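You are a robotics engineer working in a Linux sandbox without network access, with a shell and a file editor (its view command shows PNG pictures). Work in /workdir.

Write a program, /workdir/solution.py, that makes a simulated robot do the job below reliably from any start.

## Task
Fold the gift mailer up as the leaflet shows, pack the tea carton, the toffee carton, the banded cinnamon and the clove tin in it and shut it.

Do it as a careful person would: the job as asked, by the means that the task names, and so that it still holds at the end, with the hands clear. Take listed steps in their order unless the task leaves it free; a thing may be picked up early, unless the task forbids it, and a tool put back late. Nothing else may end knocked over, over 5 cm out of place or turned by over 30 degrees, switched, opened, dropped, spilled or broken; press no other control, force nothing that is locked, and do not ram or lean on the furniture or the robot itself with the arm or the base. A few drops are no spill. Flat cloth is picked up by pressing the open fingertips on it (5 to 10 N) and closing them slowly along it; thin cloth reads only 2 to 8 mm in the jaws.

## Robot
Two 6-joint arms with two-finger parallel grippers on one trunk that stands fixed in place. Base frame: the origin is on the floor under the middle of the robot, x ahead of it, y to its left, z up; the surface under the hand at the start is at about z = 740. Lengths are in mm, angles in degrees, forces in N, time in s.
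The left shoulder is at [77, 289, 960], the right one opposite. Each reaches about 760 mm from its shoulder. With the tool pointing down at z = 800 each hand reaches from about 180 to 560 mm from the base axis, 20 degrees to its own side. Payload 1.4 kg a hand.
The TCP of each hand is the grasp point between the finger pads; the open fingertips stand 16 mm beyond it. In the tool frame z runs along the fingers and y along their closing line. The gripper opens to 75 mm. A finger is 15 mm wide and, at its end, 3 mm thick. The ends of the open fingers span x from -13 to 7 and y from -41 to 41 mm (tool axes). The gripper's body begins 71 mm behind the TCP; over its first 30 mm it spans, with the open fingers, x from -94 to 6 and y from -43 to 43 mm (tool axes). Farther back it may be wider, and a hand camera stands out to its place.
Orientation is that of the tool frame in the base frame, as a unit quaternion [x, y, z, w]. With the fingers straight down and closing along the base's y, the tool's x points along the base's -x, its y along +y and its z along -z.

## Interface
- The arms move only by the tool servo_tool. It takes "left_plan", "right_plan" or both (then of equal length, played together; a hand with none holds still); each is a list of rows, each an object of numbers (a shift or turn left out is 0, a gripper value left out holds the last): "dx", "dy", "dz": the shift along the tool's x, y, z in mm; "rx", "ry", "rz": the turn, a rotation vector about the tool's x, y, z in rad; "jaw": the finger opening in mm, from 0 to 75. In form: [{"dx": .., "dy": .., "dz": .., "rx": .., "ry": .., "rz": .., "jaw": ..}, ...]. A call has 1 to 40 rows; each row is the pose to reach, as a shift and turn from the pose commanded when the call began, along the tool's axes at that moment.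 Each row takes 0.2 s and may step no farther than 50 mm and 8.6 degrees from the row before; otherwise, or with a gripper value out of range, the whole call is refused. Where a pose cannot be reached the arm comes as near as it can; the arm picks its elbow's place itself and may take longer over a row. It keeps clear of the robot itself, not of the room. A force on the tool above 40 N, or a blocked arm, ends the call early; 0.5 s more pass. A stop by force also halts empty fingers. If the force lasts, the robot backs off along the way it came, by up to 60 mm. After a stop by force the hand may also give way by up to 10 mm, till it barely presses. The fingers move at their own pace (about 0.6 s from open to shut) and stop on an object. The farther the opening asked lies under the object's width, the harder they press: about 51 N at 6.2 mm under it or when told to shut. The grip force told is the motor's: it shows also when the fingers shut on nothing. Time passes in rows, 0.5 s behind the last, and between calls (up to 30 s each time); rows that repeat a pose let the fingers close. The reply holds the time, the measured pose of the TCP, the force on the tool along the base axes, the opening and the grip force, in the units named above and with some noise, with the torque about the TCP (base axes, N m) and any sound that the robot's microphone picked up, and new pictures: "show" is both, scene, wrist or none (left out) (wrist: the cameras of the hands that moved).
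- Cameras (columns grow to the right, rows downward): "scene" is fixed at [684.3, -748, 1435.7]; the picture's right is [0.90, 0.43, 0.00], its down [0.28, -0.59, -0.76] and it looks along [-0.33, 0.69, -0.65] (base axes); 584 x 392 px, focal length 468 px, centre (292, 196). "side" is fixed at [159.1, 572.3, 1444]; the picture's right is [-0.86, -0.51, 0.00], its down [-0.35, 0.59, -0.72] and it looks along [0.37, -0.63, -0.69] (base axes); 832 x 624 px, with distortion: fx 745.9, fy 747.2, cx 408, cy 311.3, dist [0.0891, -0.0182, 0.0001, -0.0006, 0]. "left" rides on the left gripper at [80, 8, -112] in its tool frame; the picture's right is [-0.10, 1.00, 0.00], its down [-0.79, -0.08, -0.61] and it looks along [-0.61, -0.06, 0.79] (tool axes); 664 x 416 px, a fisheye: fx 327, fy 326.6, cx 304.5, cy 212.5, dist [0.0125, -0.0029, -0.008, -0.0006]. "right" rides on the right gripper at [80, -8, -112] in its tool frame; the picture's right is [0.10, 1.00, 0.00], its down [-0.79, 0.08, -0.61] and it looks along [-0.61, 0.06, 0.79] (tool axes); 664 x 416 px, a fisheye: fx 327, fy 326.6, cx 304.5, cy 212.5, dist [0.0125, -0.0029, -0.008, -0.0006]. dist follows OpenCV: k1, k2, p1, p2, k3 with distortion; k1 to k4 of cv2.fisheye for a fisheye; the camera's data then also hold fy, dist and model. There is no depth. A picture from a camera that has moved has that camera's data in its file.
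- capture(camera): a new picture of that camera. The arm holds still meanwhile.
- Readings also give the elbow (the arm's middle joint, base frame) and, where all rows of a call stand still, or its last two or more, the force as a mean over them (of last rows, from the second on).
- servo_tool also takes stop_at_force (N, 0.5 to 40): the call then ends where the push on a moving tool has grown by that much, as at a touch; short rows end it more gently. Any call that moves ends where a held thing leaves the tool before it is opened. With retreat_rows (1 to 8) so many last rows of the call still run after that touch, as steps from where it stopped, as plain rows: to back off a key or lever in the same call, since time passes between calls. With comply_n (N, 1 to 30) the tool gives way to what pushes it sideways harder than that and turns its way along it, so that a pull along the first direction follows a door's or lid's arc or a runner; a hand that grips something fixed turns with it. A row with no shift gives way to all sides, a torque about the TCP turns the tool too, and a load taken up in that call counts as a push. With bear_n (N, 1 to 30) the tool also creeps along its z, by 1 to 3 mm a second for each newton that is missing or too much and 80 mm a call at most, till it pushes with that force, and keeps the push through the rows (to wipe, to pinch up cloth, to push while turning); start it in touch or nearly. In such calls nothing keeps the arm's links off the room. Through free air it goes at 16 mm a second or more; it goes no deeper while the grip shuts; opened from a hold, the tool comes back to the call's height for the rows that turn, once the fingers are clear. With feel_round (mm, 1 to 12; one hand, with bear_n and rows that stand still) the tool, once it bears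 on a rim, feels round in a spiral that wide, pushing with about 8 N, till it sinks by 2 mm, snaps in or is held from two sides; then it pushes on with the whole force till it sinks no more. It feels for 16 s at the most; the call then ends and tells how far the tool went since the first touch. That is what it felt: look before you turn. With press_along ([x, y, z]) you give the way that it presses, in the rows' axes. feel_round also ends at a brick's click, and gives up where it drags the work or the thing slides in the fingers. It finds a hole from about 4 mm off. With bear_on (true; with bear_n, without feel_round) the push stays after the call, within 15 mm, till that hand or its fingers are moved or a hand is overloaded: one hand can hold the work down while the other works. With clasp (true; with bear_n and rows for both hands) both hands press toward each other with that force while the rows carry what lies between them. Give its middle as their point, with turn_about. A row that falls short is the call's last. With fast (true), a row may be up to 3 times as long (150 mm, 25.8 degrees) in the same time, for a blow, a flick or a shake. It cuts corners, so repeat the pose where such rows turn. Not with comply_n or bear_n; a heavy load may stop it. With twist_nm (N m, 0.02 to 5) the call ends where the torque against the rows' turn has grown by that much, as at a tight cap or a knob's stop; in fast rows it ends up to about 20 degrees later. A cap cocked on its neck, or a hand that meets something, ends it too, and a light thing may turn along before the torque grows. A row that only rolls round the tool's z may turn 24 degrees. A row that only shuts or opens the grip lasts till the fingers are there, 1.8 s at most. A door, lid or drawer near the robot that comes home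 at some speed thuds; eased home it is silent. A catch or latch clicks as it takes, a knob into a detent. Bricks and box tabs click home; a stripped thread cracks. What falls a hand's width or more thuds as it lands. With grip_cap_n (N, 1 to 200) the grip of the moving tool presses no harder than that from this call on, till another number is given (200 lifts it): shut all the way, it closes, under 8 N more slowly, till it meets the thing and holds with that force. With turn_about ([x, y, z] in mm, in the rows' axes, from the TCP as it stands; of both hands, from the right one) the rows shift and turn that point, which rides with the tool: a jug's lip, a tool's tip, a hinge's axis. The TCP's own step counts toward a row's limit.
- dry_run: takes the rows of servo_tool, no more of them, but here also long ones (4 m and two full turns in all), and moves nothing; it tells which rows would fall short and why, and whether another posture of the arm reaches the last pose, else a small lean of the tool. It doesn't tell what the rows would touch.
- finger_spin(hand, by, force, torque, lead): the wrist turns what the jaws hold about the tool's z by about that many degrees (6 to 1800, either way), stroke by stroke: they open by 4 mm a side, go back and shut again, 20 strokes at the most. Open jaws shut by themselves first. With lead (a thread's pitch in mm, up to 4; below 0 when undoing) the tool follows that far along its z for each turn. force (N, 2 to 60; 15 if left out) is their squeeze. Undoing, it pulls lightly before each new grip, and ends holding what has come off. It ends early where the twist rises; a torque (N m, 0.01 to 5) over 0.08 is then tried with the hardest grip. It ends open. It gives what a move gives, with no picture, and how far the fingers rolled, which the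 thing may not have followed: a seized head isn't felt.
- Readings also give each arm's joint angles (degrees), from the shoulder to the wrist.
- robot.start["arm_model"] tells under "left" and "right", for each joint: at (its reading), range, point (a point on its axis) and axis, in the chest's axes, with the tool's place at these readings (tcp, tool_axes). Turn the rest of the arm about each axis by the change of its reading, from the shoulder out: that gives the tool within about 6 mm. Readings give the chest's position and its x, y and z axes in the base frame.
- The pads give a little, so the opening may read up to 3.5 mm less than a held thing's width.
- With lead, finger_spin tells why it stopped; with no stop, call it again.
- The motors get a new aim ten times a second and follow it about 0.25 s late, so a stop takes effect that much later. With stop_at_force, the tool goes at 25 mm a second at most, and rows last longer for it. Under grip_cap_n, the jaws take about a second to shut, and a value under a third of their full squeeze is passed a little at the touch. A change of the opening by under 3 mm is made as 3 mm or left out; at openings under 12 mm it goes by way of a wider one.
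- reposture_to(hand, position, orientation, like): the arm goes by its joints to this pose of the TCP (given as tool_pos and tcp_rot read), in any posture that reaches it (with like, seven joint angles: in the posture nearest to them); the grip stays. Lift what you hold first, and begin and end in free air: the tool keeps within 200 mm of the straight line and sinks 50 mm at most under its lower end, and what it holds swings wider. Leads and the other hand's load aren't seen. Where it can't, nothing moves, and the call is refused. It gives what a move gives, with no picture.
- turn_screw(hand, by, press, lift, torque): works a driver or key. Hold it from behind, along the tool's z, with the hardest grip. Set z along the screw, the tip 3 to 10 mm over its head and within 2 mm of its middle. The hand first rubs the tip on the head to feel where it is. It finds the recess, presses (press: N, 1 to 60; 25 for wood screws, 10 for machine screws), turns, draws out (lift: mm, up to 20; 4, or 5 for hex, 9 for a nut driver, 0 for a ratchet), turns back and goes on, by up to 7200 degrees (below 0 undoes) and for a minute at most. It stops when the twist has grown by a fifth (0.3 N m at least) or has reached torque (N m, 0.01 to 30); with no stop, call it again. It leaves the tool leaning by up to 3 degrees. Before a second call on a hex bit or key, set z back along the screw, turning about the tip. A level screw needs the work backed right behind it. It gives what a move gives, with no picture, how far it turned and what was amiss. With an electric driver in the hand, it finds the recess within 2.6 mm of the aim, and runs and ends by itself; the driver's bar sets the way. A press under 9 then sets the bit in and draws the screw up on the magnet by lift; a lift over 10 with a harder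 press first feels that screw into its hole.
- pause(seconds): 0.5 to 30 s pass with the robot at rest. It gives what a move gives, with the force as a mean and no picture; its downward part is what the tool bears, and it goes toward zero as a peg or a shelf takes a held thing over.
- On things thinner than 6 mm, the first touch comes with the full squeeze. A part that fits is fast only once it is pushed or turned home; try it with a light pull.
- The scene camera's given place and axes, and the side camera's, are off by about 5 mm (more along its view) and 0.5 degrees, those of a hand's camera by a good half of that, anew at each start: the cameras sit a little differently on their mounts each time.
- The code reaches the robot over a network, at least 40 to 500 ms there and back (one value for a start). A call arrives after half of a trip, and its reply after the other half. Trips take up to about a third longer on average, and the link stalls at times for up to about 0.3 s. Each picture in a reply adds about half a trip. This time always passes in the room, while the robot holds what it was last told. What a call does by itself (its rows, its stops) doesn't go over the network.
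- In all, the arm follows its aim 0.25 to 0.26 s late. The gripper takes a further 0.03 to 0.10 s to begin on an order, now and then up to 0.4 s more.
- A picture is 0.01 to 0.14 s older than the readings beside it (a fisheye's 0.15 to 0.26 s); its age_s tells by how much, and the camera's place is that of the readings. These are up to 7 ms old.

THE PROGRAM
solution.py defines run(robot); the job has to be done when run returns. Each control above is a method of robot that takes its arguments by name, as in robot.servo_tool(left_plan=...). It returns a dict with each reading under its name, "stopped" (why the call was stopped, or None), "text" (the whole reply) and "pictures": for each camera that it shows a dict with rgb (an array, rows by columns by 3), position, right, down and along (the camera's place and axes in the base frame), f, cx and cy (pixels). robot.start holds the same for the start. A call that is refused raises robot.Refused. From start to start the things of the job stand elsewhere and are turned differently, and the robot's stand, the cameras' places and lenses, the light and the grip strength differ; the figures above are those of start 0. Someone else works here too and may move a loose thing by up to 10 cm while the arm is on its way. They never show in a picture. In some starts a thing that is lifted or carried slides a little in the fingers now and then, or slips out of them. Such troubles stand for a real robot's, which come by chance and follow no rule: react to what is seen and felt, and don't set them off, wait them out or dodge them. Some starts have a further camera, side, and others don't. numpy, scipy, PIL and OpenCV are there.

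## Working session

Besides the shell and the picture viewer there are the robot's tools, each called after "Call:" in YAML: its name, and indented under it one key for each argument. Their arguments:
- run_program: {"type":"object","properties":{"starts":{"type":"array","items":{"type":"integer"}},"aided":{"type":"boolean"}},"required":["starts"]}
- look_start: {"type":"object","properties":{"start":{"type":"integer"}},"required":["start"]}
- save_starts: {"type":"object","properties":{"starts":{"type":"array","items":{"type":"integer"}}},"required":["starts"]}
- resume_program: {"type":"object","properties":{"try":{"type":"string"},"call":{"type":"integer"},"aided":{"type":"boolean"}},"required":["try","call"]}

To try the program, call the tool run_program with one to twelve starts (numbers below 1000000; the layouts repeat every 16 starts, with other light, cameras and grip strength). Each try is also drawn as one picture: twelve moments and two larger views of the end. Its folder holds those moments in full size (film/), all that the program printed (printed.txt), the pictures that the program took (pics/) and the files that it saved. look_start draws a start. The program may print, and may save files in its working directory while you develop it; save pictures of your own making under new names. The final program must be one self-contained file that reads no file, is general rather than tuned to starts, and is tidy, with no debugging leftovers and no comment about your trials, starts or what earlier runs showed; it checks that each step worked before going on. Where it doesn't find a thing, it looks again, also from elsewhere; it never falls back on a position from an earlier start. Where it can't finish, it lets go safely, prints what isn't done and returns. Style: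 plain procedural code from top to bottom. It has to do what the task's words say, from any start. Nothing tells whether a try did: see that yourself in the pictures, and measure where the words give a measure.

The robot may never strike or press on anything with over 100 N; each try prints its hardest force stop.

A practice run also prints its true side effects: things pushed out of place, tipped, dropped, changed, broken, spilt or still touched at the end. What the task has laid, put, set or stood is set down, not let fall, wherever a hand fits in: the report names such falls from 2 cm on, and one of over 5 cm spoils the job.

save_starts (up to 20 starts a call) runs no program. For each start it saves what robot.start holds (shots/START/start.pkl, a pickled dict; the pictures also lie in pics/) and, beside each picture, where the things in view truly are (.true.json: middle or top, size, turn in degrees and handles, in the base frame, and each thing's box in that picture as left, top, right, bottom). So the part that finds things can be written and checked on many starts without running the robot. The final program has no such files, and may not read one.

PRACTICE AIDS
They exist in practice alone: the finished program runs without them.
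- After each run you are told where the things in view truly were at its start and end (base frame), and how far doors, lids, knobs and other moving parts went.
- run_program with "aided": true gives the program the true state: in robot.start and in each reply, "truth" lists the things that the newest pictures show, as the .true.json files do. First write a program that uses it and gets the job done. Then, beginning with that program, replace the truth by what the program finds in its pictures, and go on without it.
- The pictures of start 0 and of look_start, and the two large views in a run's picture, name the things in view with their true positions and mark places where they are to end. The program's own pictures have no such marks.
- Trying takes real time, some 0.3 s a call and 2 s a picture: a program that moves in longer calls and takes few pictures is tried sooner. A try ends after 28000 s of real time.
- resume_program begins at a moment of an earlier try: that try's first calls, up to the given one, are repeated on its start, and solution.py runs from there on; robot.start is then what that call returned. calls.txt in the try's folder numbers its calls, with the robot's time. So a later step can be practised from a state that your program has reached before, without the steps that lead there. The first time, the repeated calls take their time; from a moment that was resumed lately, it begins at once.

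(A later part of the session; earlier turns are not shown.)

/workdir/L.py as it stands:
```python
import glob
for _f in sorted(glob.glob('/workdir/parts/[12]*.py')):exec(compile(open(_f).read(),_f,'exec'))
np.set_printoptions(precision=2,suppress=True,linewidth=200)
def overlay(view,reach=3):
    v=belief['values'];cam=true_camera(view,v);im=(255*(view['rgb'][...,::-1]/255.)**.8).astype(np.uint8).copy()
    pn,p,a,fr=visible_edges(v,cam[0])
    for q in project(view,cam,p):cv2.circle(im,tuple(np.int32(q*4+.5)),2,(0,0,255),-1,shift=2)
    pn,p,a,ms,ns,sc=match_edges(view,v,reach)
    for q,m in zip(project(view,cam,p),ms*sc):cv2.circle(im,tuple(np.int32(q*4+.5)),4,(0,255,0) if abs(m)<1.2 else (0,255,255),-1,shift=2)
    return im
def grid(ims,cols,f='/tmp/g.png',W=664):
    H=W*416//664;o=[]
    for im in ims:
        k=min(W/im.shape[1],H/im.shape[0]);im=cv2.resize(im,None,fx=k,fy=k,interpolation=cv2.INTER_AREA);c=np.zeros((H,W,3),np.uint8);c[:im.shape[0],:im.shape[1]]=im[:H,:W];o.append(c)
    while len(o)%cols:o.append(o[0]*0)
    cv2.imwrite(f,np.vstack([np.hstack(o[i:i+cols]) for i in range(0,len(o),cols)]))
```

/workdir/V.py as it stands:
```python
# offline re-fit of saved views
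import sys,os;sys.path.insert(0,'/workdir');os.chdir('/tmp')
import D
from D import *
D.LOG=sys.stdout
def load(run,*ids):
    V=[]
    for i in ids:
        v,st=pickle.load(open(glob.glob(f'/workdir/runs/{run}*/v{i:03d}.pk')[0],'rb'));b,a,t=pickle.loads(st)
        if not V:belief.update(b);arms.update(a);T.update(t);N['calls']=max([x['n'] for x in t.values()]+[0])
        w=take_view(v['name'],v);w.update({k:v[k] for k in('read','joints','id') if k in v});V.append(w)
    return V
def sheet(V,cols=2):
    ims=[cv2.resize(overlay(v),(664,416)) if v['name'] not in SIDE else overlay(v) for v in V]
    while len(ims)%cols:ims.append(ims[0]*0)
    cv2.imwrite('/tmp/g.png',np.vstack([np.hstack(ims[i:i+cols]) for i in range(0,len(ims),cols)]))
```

```bash
cd /workdir; cat solution.py; cat F.py; ls runs | tail -40
```

```text
import sys; sys.path.insert(0,'/workdir')
from D import *
import D
def run(robot):
    robot=begin(robot,'072_start6/ready',limit=900);N['verbose']=0
    try:
        lay_blank(robot,work_place());save('laid')
    except Trouble as e:say('TROUBLE',e)
# offline kinematic stand-in for the robot: logs reach and clearances
import sys,os;sys.path.insert(0,'/workdir');os.chdir('/tmp')
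import D
from D import *
D.LOG=sys.stdout
REC=[];N['verbose']=0
_cmd=D.command
def command(hand,joints,force=NO_FORCE,point=TIP):
    c=_cmd(hand,joints,force,point);PL[c.tobytes()]=joints;return c
PL={};D.command=command
def send(robot,plans,jaws=None,settle=1,**o):
    n=max(map(len,plans.values()))
    for i in range(n):
        for h,p in plans.items():
            a=arms[h];c=p[min(i,len(p)-1)];a['sent']=c;a['read']=PL.get(c.tobytes(),a['read']);a['jaw']=(jaws or {}).get(h,a['jaw']);a['width']=a['jaw'] if 'grip_cap_n' not in o or o['grip_cap_n']>100 else robot.width(h,a['jaw'])
        for h in plans:
            q=arms[h]['read'];r=np.minimum(q-JOINT_LOW,JOINT_HIGH-q);rs=np.minimum(arms[h]['sent']-JOINT_LOW,JOINT_HIGH-arms[h]['sent'])
            REC.append((h,r.min(),r.argmin()+1,robot.clear and clearance(h,q,arms[h]['width'])[:-1]+[clearance(h,arms[h]['sent'],75)[-1]],robot.clear and min(apart(arms['left']['read'],arms['right']['read']),apart(arms['left']['sent'],arms['right']['sent']))))
    robot.rows+=n+settle;robot.calls+=1
D.send=send
def look(robot,*names,**k):robot.pics+=len(names);return []
D.look=look;D.photograph=lambda *a:None
class Fake:
    def __init__(s,x,y,yaw,clear=True,**cr):
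        s.rows=s.calls=s.pics=0;s.clear=clear;start_belief();belief['values'][:3]=x,y,yaw;REC.clear()
        for n,a in cr.items():
            for k in CREASE:
                if short(k)==n:belief['values'][CREASE[k]]=a
        for h,g in SIDE.items():
            q=inverse(h,np.array([300,280*g,950.]),TOOL_DOWN)[0];arms[h]=dict(jaw=75.,width=75.,read=q);rest_where_read(h)
    def width(s,h,j):return 66 if j==50 else max(j,2.5)
def report(tag,skip=(),lim=12):
    for h in SIDE:
        R=[r for r in REC if r[0]==h]
        if not R:continue
        m=min(R,key=lambda r:r[1]);s=f'{tag} {h[0]} n={len(R)} room {m[1]:.0f}(J{m[2]})'
        if R[0][3]:
            s+=f' apart {min(r[4] for r in R):.0f}'
            for k in range(len(R[0][3])):
                i=min(range(len(R)),key=lambda i:R[i][3][k][0]);d,p,n=R[i][3][k]
                if d<(45 if n=='plate' else lim) and short(n) not in skip:s+=f' | {short(n)} {p} {d:.0f}@{i}'
        print(s)
    REC.clear()

def cr(**k):
    for n,a in k.items():
        for c in CREASE:
            if short(c)==n:belief['values'][CREASE[c]]=a

D.rep=lambda *a:None
def near(h,stop,pt=TIP,jaw=0,n=4):
    q=solve(h,*stop[:2],pt)[0];return ' '.join(f'{short(c[2])}:{c[1]}{c[0]:.0f}' for c in sorted(clearance(h,q,jaw))[:n])

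D.peek=lambda *a:None
Fake.pause=lambda s,seconds:None
def rate(h,place,rot,pt=TIP,jaw=0,skip=(),values=None,other=True,cap=25):
    q,room=solve(h,place,rot,pt)
    if room<4:return -99,'room'
    c=[(d-(25 if n=="plate" else 0),p,n) for d,p,n in clearance(h,q,jaw,values) if short(n) not in skip and not(n=="table" and p=="finger" and d>5)]
    c.append((room*2,'room','room'))
    if other:
        o=arms[OTHER[h]]['read'];j=arms[h]['jaw'];arms[h]['jaw']=jaw;c.append((apart(*((q,o) if h=='left' else (o,q)))-10,'arm','arm'));arms[h]['jaw']=j
    m=min(c);return m[0],f'{short(m[2])}:{m[1]}'
def scan(h,place,alongs,cams,n=5,**k):
    R=[(*rate(h,place,tool(a,c),**k),a,c) for a in alongs for c in cams]
    for r in sorted(R,key=lambda r:-r[0])[:n]:print('   ',round(r[0]),r[1],np.round(r[2],2).tolist(),np.round(r[3],2).tolist())
def vals(**k):
    v=belief['values'].copy()
    for n,a in k.items():
        for c in CREASE:
            if short(c)==n:v[CREASE[c]]=a
    return v
038_start4
039_start4
040_start4
041_start4
042_start4
043_start4
044_start4
045_start4
046_start4
047_start4
048_start4
049_start4
050_start4
051_start4
052_start4
053_start4
054_start4
055_start4
056_start4
057_start4
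058_start4
059_start4
060_start4
061_start4
062_start4
063_start4
064_start4
065_start4
066_start4
067_start4
068_start4
069_start4
070_start4
071_start1
071_start6
071_start9
072_start1
072_start6
072_start9
073_start6
```

```bash
cd /workdir; cat runs/073_start6/log.txt | tail -30; cat /tmp/t8.py | head -50; cat show.py; cat /tmp/f1.py
```

```text
  fit ['7ri'] 325 0.26 mis 0.002 [573 -241 -164][ 575.1 -245.  -164.6]
('dragged', 12, array([  82.9, -314. ,    2.8])) r [  79.2 -314.9    3.4] F [  1.   -5.6 -10.2] w 75.0 [485 -24 -160]
  fit ['8le', '9ri', '10sc'] 1658 0.24 mis 0.001 [485 -23 -160][ 487.1  -26.1 -160.1]
  fit ['11ri'] 341 0.3 mis 0.002 [485 -23 -160][ 488.3  -26.4 -160.1]
('dragged', 12, array([ 49.8, -50.6,   2.8])) r [ 48.4 -51.7   2.7] F [  0.2  -5.7 -11. ] w 75.0 [473 14 -159]
  fit ['12le', '13ri', '14sc'] 1595 0.24 mis 0.001 [473 15 -159][ 475.8   13.  -159.2]
  fit ['15ri'] 267 0.22 mis 0.002 [473 15 -159][ 477.4   12.8 -159.1]
!! servo_tool None left hand out of reach, approached as far as the arm can: row 32 (row 32: the arm would meet the robot's body; short by 9.0 mm and 0.0 degrees) | left joints allow a turn about the tool's z of: [140.0, 0.0]
RECOVER a move ended early (out of reach)
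!! servo_tool None left hand out of reach, approached as far as the arm can: row 1 (row 1: the arm would meet the robot's body; short by 12.0 mm and 0.0 degrees) | left joints allow a turn about the tool's z of: [140.0, 0.0]
TROUBLE a move ended early (out of reach)
import sys;sys.path.insert(0,'/workdir')
from F import *
box=dict(front=90,back=89,lfe=90,rfe=90,lbe=90,rbe=90,li=90,lt=90,lo=90,ri=90,rt=90,ro=90)
for x,yaw in ((350,0),(390,0),(410,6)):
  r=Fake(x,0,yaw,**box);stand_by(r,'left');stand_by(r,'right')
  for n,h in zip(PACKING,('right','left','left','right')):
    for pitch in (20,29,36):
      p=np.r_[at(*PACKING[n]),yaw];hold=holding(pitch)
      print(x,n[:6],pitch,*[f"| {l} r{solve(h,*grip_at(p,hold,l),GRIP)[1]:.0f} "+near(h,grip_at(p,hold,l),GRIP,GOODS[n][1]+(8 if l==0 else 0),3) for l in (0,40,75)])
import sys,glob,cv2,numpy as np
# usage: show.py RUN(or -1) cols name...   names: pics ids or film ids (f03)
d=sorted(glob.glob('/workdir/runs/*'))[int(sys.argv[1])] if sys.argv[1][0]=='-' else glob.glob(f'/workdir/runs/{sys.argv[1]}*')[0]
cols=int(sys.argv[2]);fs=[]
allp=sorted(glob.glob(d+'/pics/*.png'))
for n in sys.argv[3:]:
    if n[0]=='f':fs+=sorted(glob.glob(d+f'/film/{n[1:]}*.png'))
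    elif n[0]=='L':fs+=allp[-int(n[1:]):]
    elif n[0]=='D':fs+=sorted(glob.glob(d+f'/{n[1:]}*.jpg'))
    else:fs+=sorted(glob.glob(d+f'/pics/{n}*.png'))
W=min(664,1992//cols);H=W*416//664;ims=[]
for f in fs:
    im=cv2.imread(f);k=min(W/im.shape[1],H/im.shape[0]);im=cv2.resize(im,None,fx=k,fy=k,interpolation=cv2.INTER_AREA);im=(255*(im/255.)**.8).astype(np.uint8)
    c=np.zeros((H,W,3),np.uint8);c[:im.shape[0],:im.shape[1]]=im[:H,:W];cv2.putText(c,f.split('/')[-1][:-4],(3,14),0,.5,(0,255,255),1);ims.append(c)
while len(ims)%cols:ims.append(ims[0]*0)
cv2.imwrite('/tmp/g.png',np.vstack([np.hstack(ims[i:i+cols]) for i in range(0,len(ims),cols)]))
import sys;sys.path.insert(0,'/workdir')
from V import *
import json
D.overlay=lambda v:np.zeros((4,4,3),np.uint8)
def loadstart(s):
    st=pickle.load(open(f'/workdir/shots/{s}/start.pkl','rb'));start_belief()
    for h in SIDE:arms[h]=dict(jaw=75.)
    note_readings(st)
    for h in SIDE:rest_where_read(h)
    TT={}
    for cam in st['pictures']:
        for t in json.load(open(f'/workdir/shots/{s}/pics/000_{cam}.true.json'))['things']:TT[t['name']]=t
    return {cam:take_view(cam,p) for cam,p in st['pictures'].items()},TT
if __name__=='__main__':
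  for s in range(16):
    V,TT=loadstart(s);t0=time.time()
    m=TT['gift mailer'];tr=np.array([*m['centre'][:2],wrap(m['yaw']+90)])
    p,q=find_blank([V['scene']]);o=f'{s} blank {wrap(p-tr)} {q:.2f}'
    p,q=find_blank(list(V.values()));o+=f' all {wrap(p-tr)} {q:.2f} t{time.time()-t0:.1f}'
    assume(PLACE,p,np.array([15,15,4.]));r=D._fit([V['scene'],V['side']]);r=D._fit([V['left'],V['right']],(40,30,20,12,6,4,3,3));o+=f" fit {wrap(belief['values'][:3]-tr)} {r[0]} {r[1]:.2f} |"
    for n in GOODS:
        p=find_good([V[c] for c in('scene','left','right')],n)
        o+=' '+n[:3]+(' none' if p is None else str(np.round(np.r_[p[:2]-TT[n]['centre'][:2],wrap(p[3]-TT[n]['yaw'],180)*(n!='clove tin')]).astype(int).tolist()).replace(' ',''))
    print(o,f't{time.time()-t0:.1f}')
```

```bash
cd /workdir; ls runs/046_start4 | head -50 | tr '\n' ' '; ls runs/068_start4 | tr '\n' ' '; ls; grep -v "^   mv" runs/046_start4/log.txt | cut -c1-220 | head -50
```

```text
b.pkl c.pkl calls.txt d.pkl film film.png log.txt o007_left.jpg o008_left.jpg o009_right.jpg o010_right.jpg o011_right.jpg o012_right.jpg o013_left.jpg o014_right.jpg o015_right.jpg o016_scene.jpg o017_right.jpg o018_left.jpg pics printed.txt solution.py v007.pk v008.pk v009.pk v010.pk v011.pk v012.pk v013.pk v014.pk v015.pk v016.pk v017.pk v018.pk calls.txt film film.png log.txt pics printed.txt solution.py D.py
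F.py
L.py
V.py
__pycache__
dev.py
kin.py
last.sh
lib0.py
parts
pics
runs
s0.pkl
shots
show.py
solution.py
start0
  fit ['7le'] 220 0.3 [391 -11 3][393.6 -11.4   2.8]
12N in [ -2.3 165.    4.9] out [ -2.7 242.1   2.4] w 74.8 F [  0.4  -0.2 -14. ] [391 -11 3]
25N in [ -2.9 166.3   3.3] out [ -3.3 243.5   1.8] w 74.8 F [  0.1   2.9 -19.8] [391 -11 3]
shut in [ -2.9 174.9   3.2] out [ -3.4 240.4   1.7] w 63.1 F [  0.    3.  -18.8] [390 -7 3]
rolled in [ -2.6 173.9   7.2] out [ -3.1 211.5  52. ] w 56.1 F [  0.7   1.8 -19. ] [391 -9 3] li=53
('peel', 63.1) l [ -3.  208.7  71.5] F [ 0.  -0.2 -0. ] w 75.0 [389 -4 4] li=23
  fit ['8le'] 434 0.24 [389 -4 4][389.9  -6.5   3.6] li=23/23
  fit ['9ri'] 296 0.32 [389 -4 4][390.6  -5.7   3.8] li=23/23
12N in [  -0.7 -162.3    4.6] out [  -1.3 -239.7    2.3] w 75.0 F [  0.4   0.3 -14.3] [389 -4 4] li=23
25N in [  -1.8 -164.2    2.6] out [  -2.7 -241.5    1.1] w 75.0 F [  0.2  -3.  -19.9] [389 -4 4] li=23
shut in [  -1.6 -169.2    3.3] out [  -2.4 -238.1    1.5] w 66.5 F [  0.2  -3.2 -19.7] [388 -7 4] li=23
rolled in [  -2.7 -170.6    4.8] out [  -3.2 -208.2   49.3] w 55.9 F [  0.5  -1.1 -17.5] [388 -4 4] li=23 ri=53
('peel', 66.5) r [  -1.6 -204.4   72.8] F [-0.1  0.2  0.3] w 74.8 [387 -6 4] li=23 ri=24
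  fit ['10ri'] 414 0.25 [387 -6 4][389.   -4.5   3.3] li=23/23 ri=24/23
  fit ['11ri'] 252 0.32 [387 -6 4][388.4  -4.4   3.4] li=23/23 ri=24/23
12N in [-50.6 -46.5   5.2] out [-127.7  -46.3    2.7] w 74.8 F [  0.5   1.2 -15.1] [387 -6 4] li=23 ri=24
25N in [-57.4 -50.5   1.4] out [-134.3  -50.1    0.3] w 74.5 F [ -3.8   0.1 -23.5] [387 -6 4] li=23 ri=24
shut in [-61.8 -51.2   1.5] out [-129.6  -50.1    0.3] w 65.4 F [ -4.   -0.1 -22.6] [384 -7 3] li=23 ri=24
rolled in [-58.1 -47.7   4.1] out [-104.   -47.    45.1] w 59.1 F [ -2.7   0.4 -23.9] [384 -7 3] front=44 li=23 ri=24
('peeled', 65.4) r [-95.2 -48.9  71.9] F [ 0.1 -0.1 -0.5] w 75.0 [382 -8 3] front=16 li=23 ri=24
  fit ['12ri'] 325 0.45 [382 -8 3][383.6  -6.3   3.1] front=16/16 li=23/23 ri=24/23
SAVED b call 55 t 107.2 [382 -8 3][383.6  -6.3   3.1] front=16/16 li=23/23 ri=24/23
  fit ['13le', '14ri'] 465 0.6 [396 -2 3][396.   -2.5   3.4] front=56/57 back=23/22 li=23/23 ri=23?/23
front max r [-10.9 -42.2  20.2] F [  5.7   0.5 -18.3] w 21.0 [396 -3 3] front=150 back=22 lfe=-38 li=23? rfe=-38 ri=23?
('front', 6.2) r [-55.8 -39.9 120. ] F [ 0.2  0.4 -0.5] w 34.9 [396 -3 3] front=89 back=22 lfe=-18 li=23 rfe=-18 ri=23?
  fit ['15ri', '16sc'] 918 0.36 [396 -3 3][398.8  -0.6   3.4] front=89/88 back=22/22 lfe=-18/-17 li=23/23 rfe=-18/-18 ri=23?/22
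SAVED c call 77 t 163.2 [396 -3 3][398.8  -0.6   3.4] front=89/88 back=22/22 lfe=-18/-17 li=23/23 rfe=-18/-18 ri=23?/22
back max [396 -2 4] front=88 back=149 lid=3 lfe=-18? lt=-5 li=4 rfe=-18 rbe=-31 ri=23?
 r [ -10.8 -188.1  150.8] F [ 0.1 -0.1  0. ] w 0.0 [396 -2 4] front=88? back=149? lfe=-18 lbe=-14 li=13 rfe=-18 rbe=-14 ri=23
 [396 -2 4] front=88? back=149? lfe=-18 lbe=-14 li=13 rfe=-18 rbe=-14 ri=23
  fit ['17ri', '18le'] 740 0.41 [396 -2 4][396.9  -2.7   3.9] front=88?/88 back=149?/89 lfe=-18/-18 lbe=-14/-14 li=13/13 rfe=-18/-17 rbe=-14/-14 ri=23/24
SAVED d call 95 t 226.4 [396 -2 4][396.9  -2.7   3.9] front=88?/88 back=149?/89 lfe=-18/-18 lbe=-14/-14 li=13/13 rfe=-18/-17 rbe=-14/-14 ri=23/24
```

```bash
cd /workdir; for r in 021 046 048 052 059 060 061 065 068 070; do echo "#### $r"; cat runs/${r}_start4/solution.py | tail -n +4 | cut -c1-260; done
```

```text
#### 021
    robot=begin(robot,limit=600);from_truth()
    Rh={h:aim(toward(.35,-.25*s,-1),toward(-1,.5*s,0)) for h,s in SIDE.items()}
    V={h:[take_view(h,robot.start['pictures'][h])] for h in SIDE}
    for k,(u,v,z) in enumerate([(-20,140,130),(0,140,40)]):
        send(robot,{h:path(h,(at(u,v*s,z),Rh[h]),step=40) for h,s in SIDE.items()})
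        for w in look(robot,'left','right',reaches=(40,30,20,12,6,4,3,3)):V[w['name']].append(w)
    say([(fit_fingertips(V[h]),belief['values'][MOUNT[h]]) for h in SIDE])
    P={h:at(0,140*s,3) for h,s in SIDE.items()}
    F=12;mu=.45
    send(robot,{h:path(h,(P[h]+10*Z,Rh[h]),step=20) for h in SIDE},dict(left=0,right=0))
    send(robot,{h:path(h,(P[h],Rh[h]),(P[h],Rh[h],-F*Z),step=10) for h in SIDE});rep('dn','left');rep('dn','right')
    Q={h:P[h]-80*X for h in SIDE}
    send(robot,{h:path(h,(P[h],Rh[h],F*(-mu*X-Z)),(Q[h],Rh[h],F*(-mu*X-Z)),step=8) for h in SIDE})
    send(robot,{h:path(h,(Q[h],Rh[h]),(Q[h]+30*Z,Rh[h]),(Q[h]+130*Z,Rh[h])) for h in SIDE},dict(left=75,right=75))
    from_truth();look(robot,'left','right');save('a')
    move(robot,'left',(at(0,200,130),Rh['left']))
    w=peel(robot,'right','front',(-119.2,-45,0),tool((0,.45,-1),(0,-1,0)),44);rep(('peeled',w),'right')
    doubt(PLACE,(8,8,3));assume(CREASE['front'],19,6);look(robot,'right');save('b')
    w=break_back_crease(robot);rep(('tipped',w),'right');lift_off(robot,'left',100,75)
    doubt(PLACE,(8,8,3));assume(CREASE['front'],28,6);assume(CREASE['back'],28,10);look(robot,'right','left','scene');save('c')
#### 046
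    robot=begin(robot,'021_start4/a',limit=1500);N['verbose']=0;N['dbg']=1
    try:
        for h in SIDE:
            withdraw(robot,OTHER[h])
            w=peel(robot,h,f'{h} inner',(0,233.7*SIDE[h],0),side_tool(h,0,.2),52,7);rep(('peel',w),h);withdraw(robot,h)
            assume(CREASE[f'{h} inner'],20,4);doubt(CREASE[f'{h} top'],2);doubt(PLACE,(3,3,1));look(robot,h)
        w=peel(robot,'right','front',(-119.2,-45,0),tool((0,.45,-1),(0,-1,0)),44,10);rep(('peeled',w),'right')
        doubt(PLACE,(8,8,3));assume(CREASE['front'],19,6);look(robot,'right');save('b')
        w=fold_front(robot);peek(robot,'right',('front',w));tell()
        doubt(PLACE,(8,8,3));assume(CREASE['back'],22,10);look(robot,'right','scene');save('c')
        fold_back(robot)
        withdraw(robot,'right');withdraw(robot,'left');assume(CREASE['back'],88,5);peek(robot,'right');peek(robot,'scene');tell()
        doubt(PLACE,(8,8,3));look(robot,'right','left');save('d')
    except Trouble as e:say('TROUBLE',e)
#### 048
    robot=begin(robot,'046_start4/d',limit=1500);N['verbose']=0
    try:
        peek(robot,'right')
        for h in('left','right'):
            hold_side(robot,OTHER[h]);rep('hold',OTHER[h])
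            for w in('back','front'):
                fold_ear(robot,h,w);assume(CREASE[f'{h} {w} ear'],90,6);doubt(PLACE,(2,2,1));doubt(CREASE[w],5)
                peek(robot,h,'ear rest');tell()
            if h=='right':
                save('e0')
                for w in('back','front'):nudge_wall(robot,h,w);peek(robot,h,'nudged')
            withdraw(robot,h)
            if h=='left':withdraw(robot,OTHER[h])
            peek(robot,h);tell()
            look(robot,h)
        save('e')
        h='right'
        crease_side(robot,h);withdraw(robot,h);peek(robot,h,'creased');tell()
        doubt(PLACE,(3,3,1));look(robot,h,'scene')
        save('f')
    except Trouble as e:say('TROUBLE',e)
#### 052
    robot=begin(robot,'048_start4/e',limit=1500);N['verbose']=0
    try:
        h='right'
        withdraw(robot,'left');look(robot,'left');rep(('hold',hold_front(robot,'left')),'left');assume(CREASE['front'],90,2)
        stand_lid_up(robot,h);withdraw(robot,h);assume(CREASE['back'],87,5);doubt(PLACE,(2,2,1));look(robot,h)
        save('f');N['verbose']=1
        rep(('roll',roll_side(robot,h)),h);peek(robot,'scene');save('g')
        set_jaws(robot,h,35);peek(robot,'scene');withdraw(robot,h);peek(robot,'scene');peek(robot,h)
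    except Trouble as e:say('TROUBLE',e)
#### 059
    robot=begin(robot,'052_start4/f',limit=900);N['verbose']=0
    try:
        for h in ('right','left'):
            o=OTHER[h]
            if h=='left':
                withdraw(robot,h,45);doubt(PLACE,(2,2,1));look(robot,h,o);hold_front(robot,o);doubt(PLACE,(2,2,1));look(robot,h)
            roll_side(robot,h);rep(('seat',seat_tabs(robot,h)),h);withdraw(robot,h)
            for c in('outer','top','inner'):assume(CREASE[f'{h} {c}'],90,.5)
            for c in('front ear','back ear'):assume(CREASE[f'{h} {c}'],90,.5)
            assume(CREASE['front'],90,1);assume(CREASE['back'],89,1.5)
            save(h[0])
        withdraw(robot,'right',45);doubt(PLACE,(2,2,1));look(robot,'left','right');save('box')
    except Trouble as e:say('TROUBLE',e)
#### 060
    robot=begin(robot,'059_start4/box',limit=900);N['verbose']=1
    try:
        for h in ('left','right'):
            o=OTHER[h]
            hold_front(robot,o);fold_wing(robot,h);withdraw(robot,h,back=0);withdraw(robot,o,45)
            assume(CREASE[h+' wing'],92,6);doubt(PLACE,(2,2,1));doubt(CREASE['back'],3);doubt(CREASE['lid'],3);look(robot,h,o)
            save(h[0])
    except Trouble as e:say('TROUBLE',e)
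#### 061
    robot=begin(robot,'059_start4/box',limit=900);N['verbose']=0
    try:
        for h in SIDE:stand_by(robot,h)
        for h in ('left','right'):
            o=OTHER[h]
            hold_front(robot,o);doubt(PLACE,(4,4,2));look(robot,h);fold_wing(robot,h);stand_by(robot,h)
            if h=='left':let_go(robot,o,45);stand_by(robot,o)
            assume(CREASE[h+' wing'],70,30);doubt(PLACE,(4,4,2));doubt(CREASE['back'],3);doubt(CREASE['lid'],3);look(robot,h,'scene')
            save(h[0])
        N['verbose']=1
        fold_tuck(robot);stand_by(robot,'right');let_go(robot,'left',45);stand_by(robot,'left')
        assume(CREASE['tuck'],50,20);doubt(PLACE,(4,4,2));doubt(CREASE['back'],3);doubt(CREASE['lid'],5);look(robot,'left','right')
        save('tuck')
    except Trouble as e:say('TROUBLE',e)
#### 065
    robot=begin(robot,'061_start4/r',limit=900);N['verbose']=1
    try:
        crease_tuck(robot);stand_by(robot,'right');let_go(robot,'left',45);stand_by(robot,'left')
        assume(CREASE['tuck'],40,20);doubt(PLACE,(4,4,2));doubt(CREASE['back'],3);doubt(CREASE['lid'],5);look(robot,'left','right')
        save('tuck')
        fold_tuck(robot);save('max')
        shut_lid(robot);robot.pause(seconds=3);peek(robot,'left','end')
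    except Trouble as e:say('TROUBLE',e)
#### 068
    robot=begin(robot,'065_start4/tuck',limit=900);N['verbose']=1
    try:
        shut_lid(robot);robot.pause(seconds=3);peek(robot,'left','end')
    except Trouble as e:say('TROUBLE',e)
#### 070
D.say=say
def gt():say('   goods',{n[:3]:(local(np.array(T[n]['centre'])).round().tolist(),round(wrap(T[n]['yaw']-belief['values'][2],180)),T[n]['tilt']) for n in GOODS if n in T})
def run(robot):
    robot=begin(robot,'059_start4/box',limit=600)
    try:
        for h in SIDE:stand_by(robot,h)
        doubt(PLACE,(4,4,2));V=look(robot,'left','right','scene')
        for n in GOODS:room[n]=np.r_[T[n]['centre'][:2],TABLE,T[n]['yaw']]
        grip=take(robot,'left','tea carton',[holding(p,r) for r in(0,8,-8) for p in(PITCH,20,0)])
        say(grip)
        if grip:
            move(robot,'left',grip_at(*grip,35),point=GRIP,step=12);g=np.array([420,440,TABLE,0.])
            travel(robot,'left',*grip_at(g,grip[1],35),GRIP);set_down(robot,'left','tea carton',g,grip[1]);move(robot,'left',grip_at(g,grip[1],80),point=GRIP)
        for n,h in zip(PACKING,('right','left','left','right')):
            say(n,pack(robot,h,n));photograph(robot,'scene');gt()
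        for h in SIDE:stand_by(robot,h)
        doubt(PLACE,(4,4,2));V=look(robot,'left','right');gt()
        for n in GOODS:
            p=find_good(V,n,PACKING[n][2],at(0,0,0));say(n,p is not None and local(p[:3]))
        save('packed')
    except Trouble as e:say('TROUBLE',e)
```

```bash
cd /workdir; grep -n "def withdraw" -A14 -r runs/*/solution.py lib0.py L.py dev.py 2>/dev/null | head -30; cat runs/072_start6/solution.py; grep -n "SAVED" runs/0{48,52,59,61,65,70}_start4/log.txt runs/072*/log.txt | cut -c1-100
```

```text
import sys; sys.path.insert(0,'/workdir')
from D import *
import D
def gt():say('   goods',{n[:3]:(np.round(room[n][:2]-T[n]['centre'][:2]).tolist(),round(wrap(T[n]['yaw']-room[n][3],180)),T[n]['centre'][:2],T[n]['tilt']) for n in GOODS if n in T and n in room})
def run(robot):
    robot=begin(robot,limit=900);N['verbose']=0
    try:
        views=survey(robot);search(robot,list(GOODS),views);gt()
        goal=work_place();say('goal',goal);distance=swept(goal)
        for n in sorted(GOODS,key=lambda n:room[n][0]):make_ready(robot,n,distance)
        photograph(robot,'scene');gt();save('ready')
        lay_blank(robot,goal);save('laid')
    except Trouble as e:say('TROUBLE',e)
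runs/048_start4/log.txt:10:SAVED e0 call 124 t 342.4 [394 -3 4][394.9  -3.5   4.1] front=79?/79 back
runs/048_start4/log.txt:15:SAVED e call 133 t 364.6 [395 -2 5][397.4  -2.7   4.7] front=79?/84 back=
runs/048_start4/log.txt:22:SAVED f call 145 t 392.9 [395 -3 5][398.   -1.7   4.8] front=79?/85 back=
runs/052_start4/log.txt:4:SAVED f call 143 t 393.2 [392 -1 5][395.6  -1.9   4.2] front=91/90 back=89
runs/052_start4/log.txt:23:SAVED g call 160 t 414.4 [392 -1 5][395.6  -1.9   4.2] front=91/90 back=8
runs/059_start4/log.txt:8:SAVED r call 169 t 435.6 [396 1 6][395.6  -1.9   4.2] front=90/90 back=88/
runs/059_start4/log.txt:17:SAVED l call 201 t 488.5 [393 -2 4][393.5  -1.3   5.1] front=91/90 back=8
runs/059_start4/log.txt:19:SAVED box call 204 t 492.3 [392 -8 5][392.6  -6.6   4.8] front=91?/90 bac
runs/061_start4/log.txt:5:SAVED l call 227 t 554.6 [390 -10 3][392.8 -11.4   2.8] front=91?/90 back=
runs/061_start4/log.txt:10:SAVED r call 244 t 598.1 [391 -10 3][393.9  -7.7   2.7] front=90/90 back=
runs/061_start4/log.txt:26:SAVED tuck call 262 t 640.6 [392 -11 3][392.6 -11.1   2.9] front=90?/90 b
runs/065_start4/log.txt:11:SAVED tuck call 259 t 645.2 [392 -11 3][392.5 -10.9   2.8] front=90?/90 b
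runs/065_start4/log.txt:23:SAVED max call 271 t 668.5 [396 -11 4][392.5 -10.9   2.8] front=90/90 bac
runs/070_start4/log.txt:33:SAVED packed call 293 t 652.3 [392 -5 4][394.4  -6.7   3.8] front=91?/90 
runs/072_start1/log.txt:15:SAVED ready call 53 t 111.9 [431 -209 22][ 434.6 -208.5   22.4]
runs/072_start6/log.txt:15:SAVED ready call 53 t 111.5 [573 -241 -164][ 573.6 -243.6 -164.5]
runs/072_start9/log.txt:15:SAVED ready call 47 t 91.0 [247 -82 -4][243.2 -82.4  -4.4]
runs/072_start9/log.txt:22:SAVED laid call 69 t 135.1 [305 -6 1][301.9  -5.9   0.5]
```

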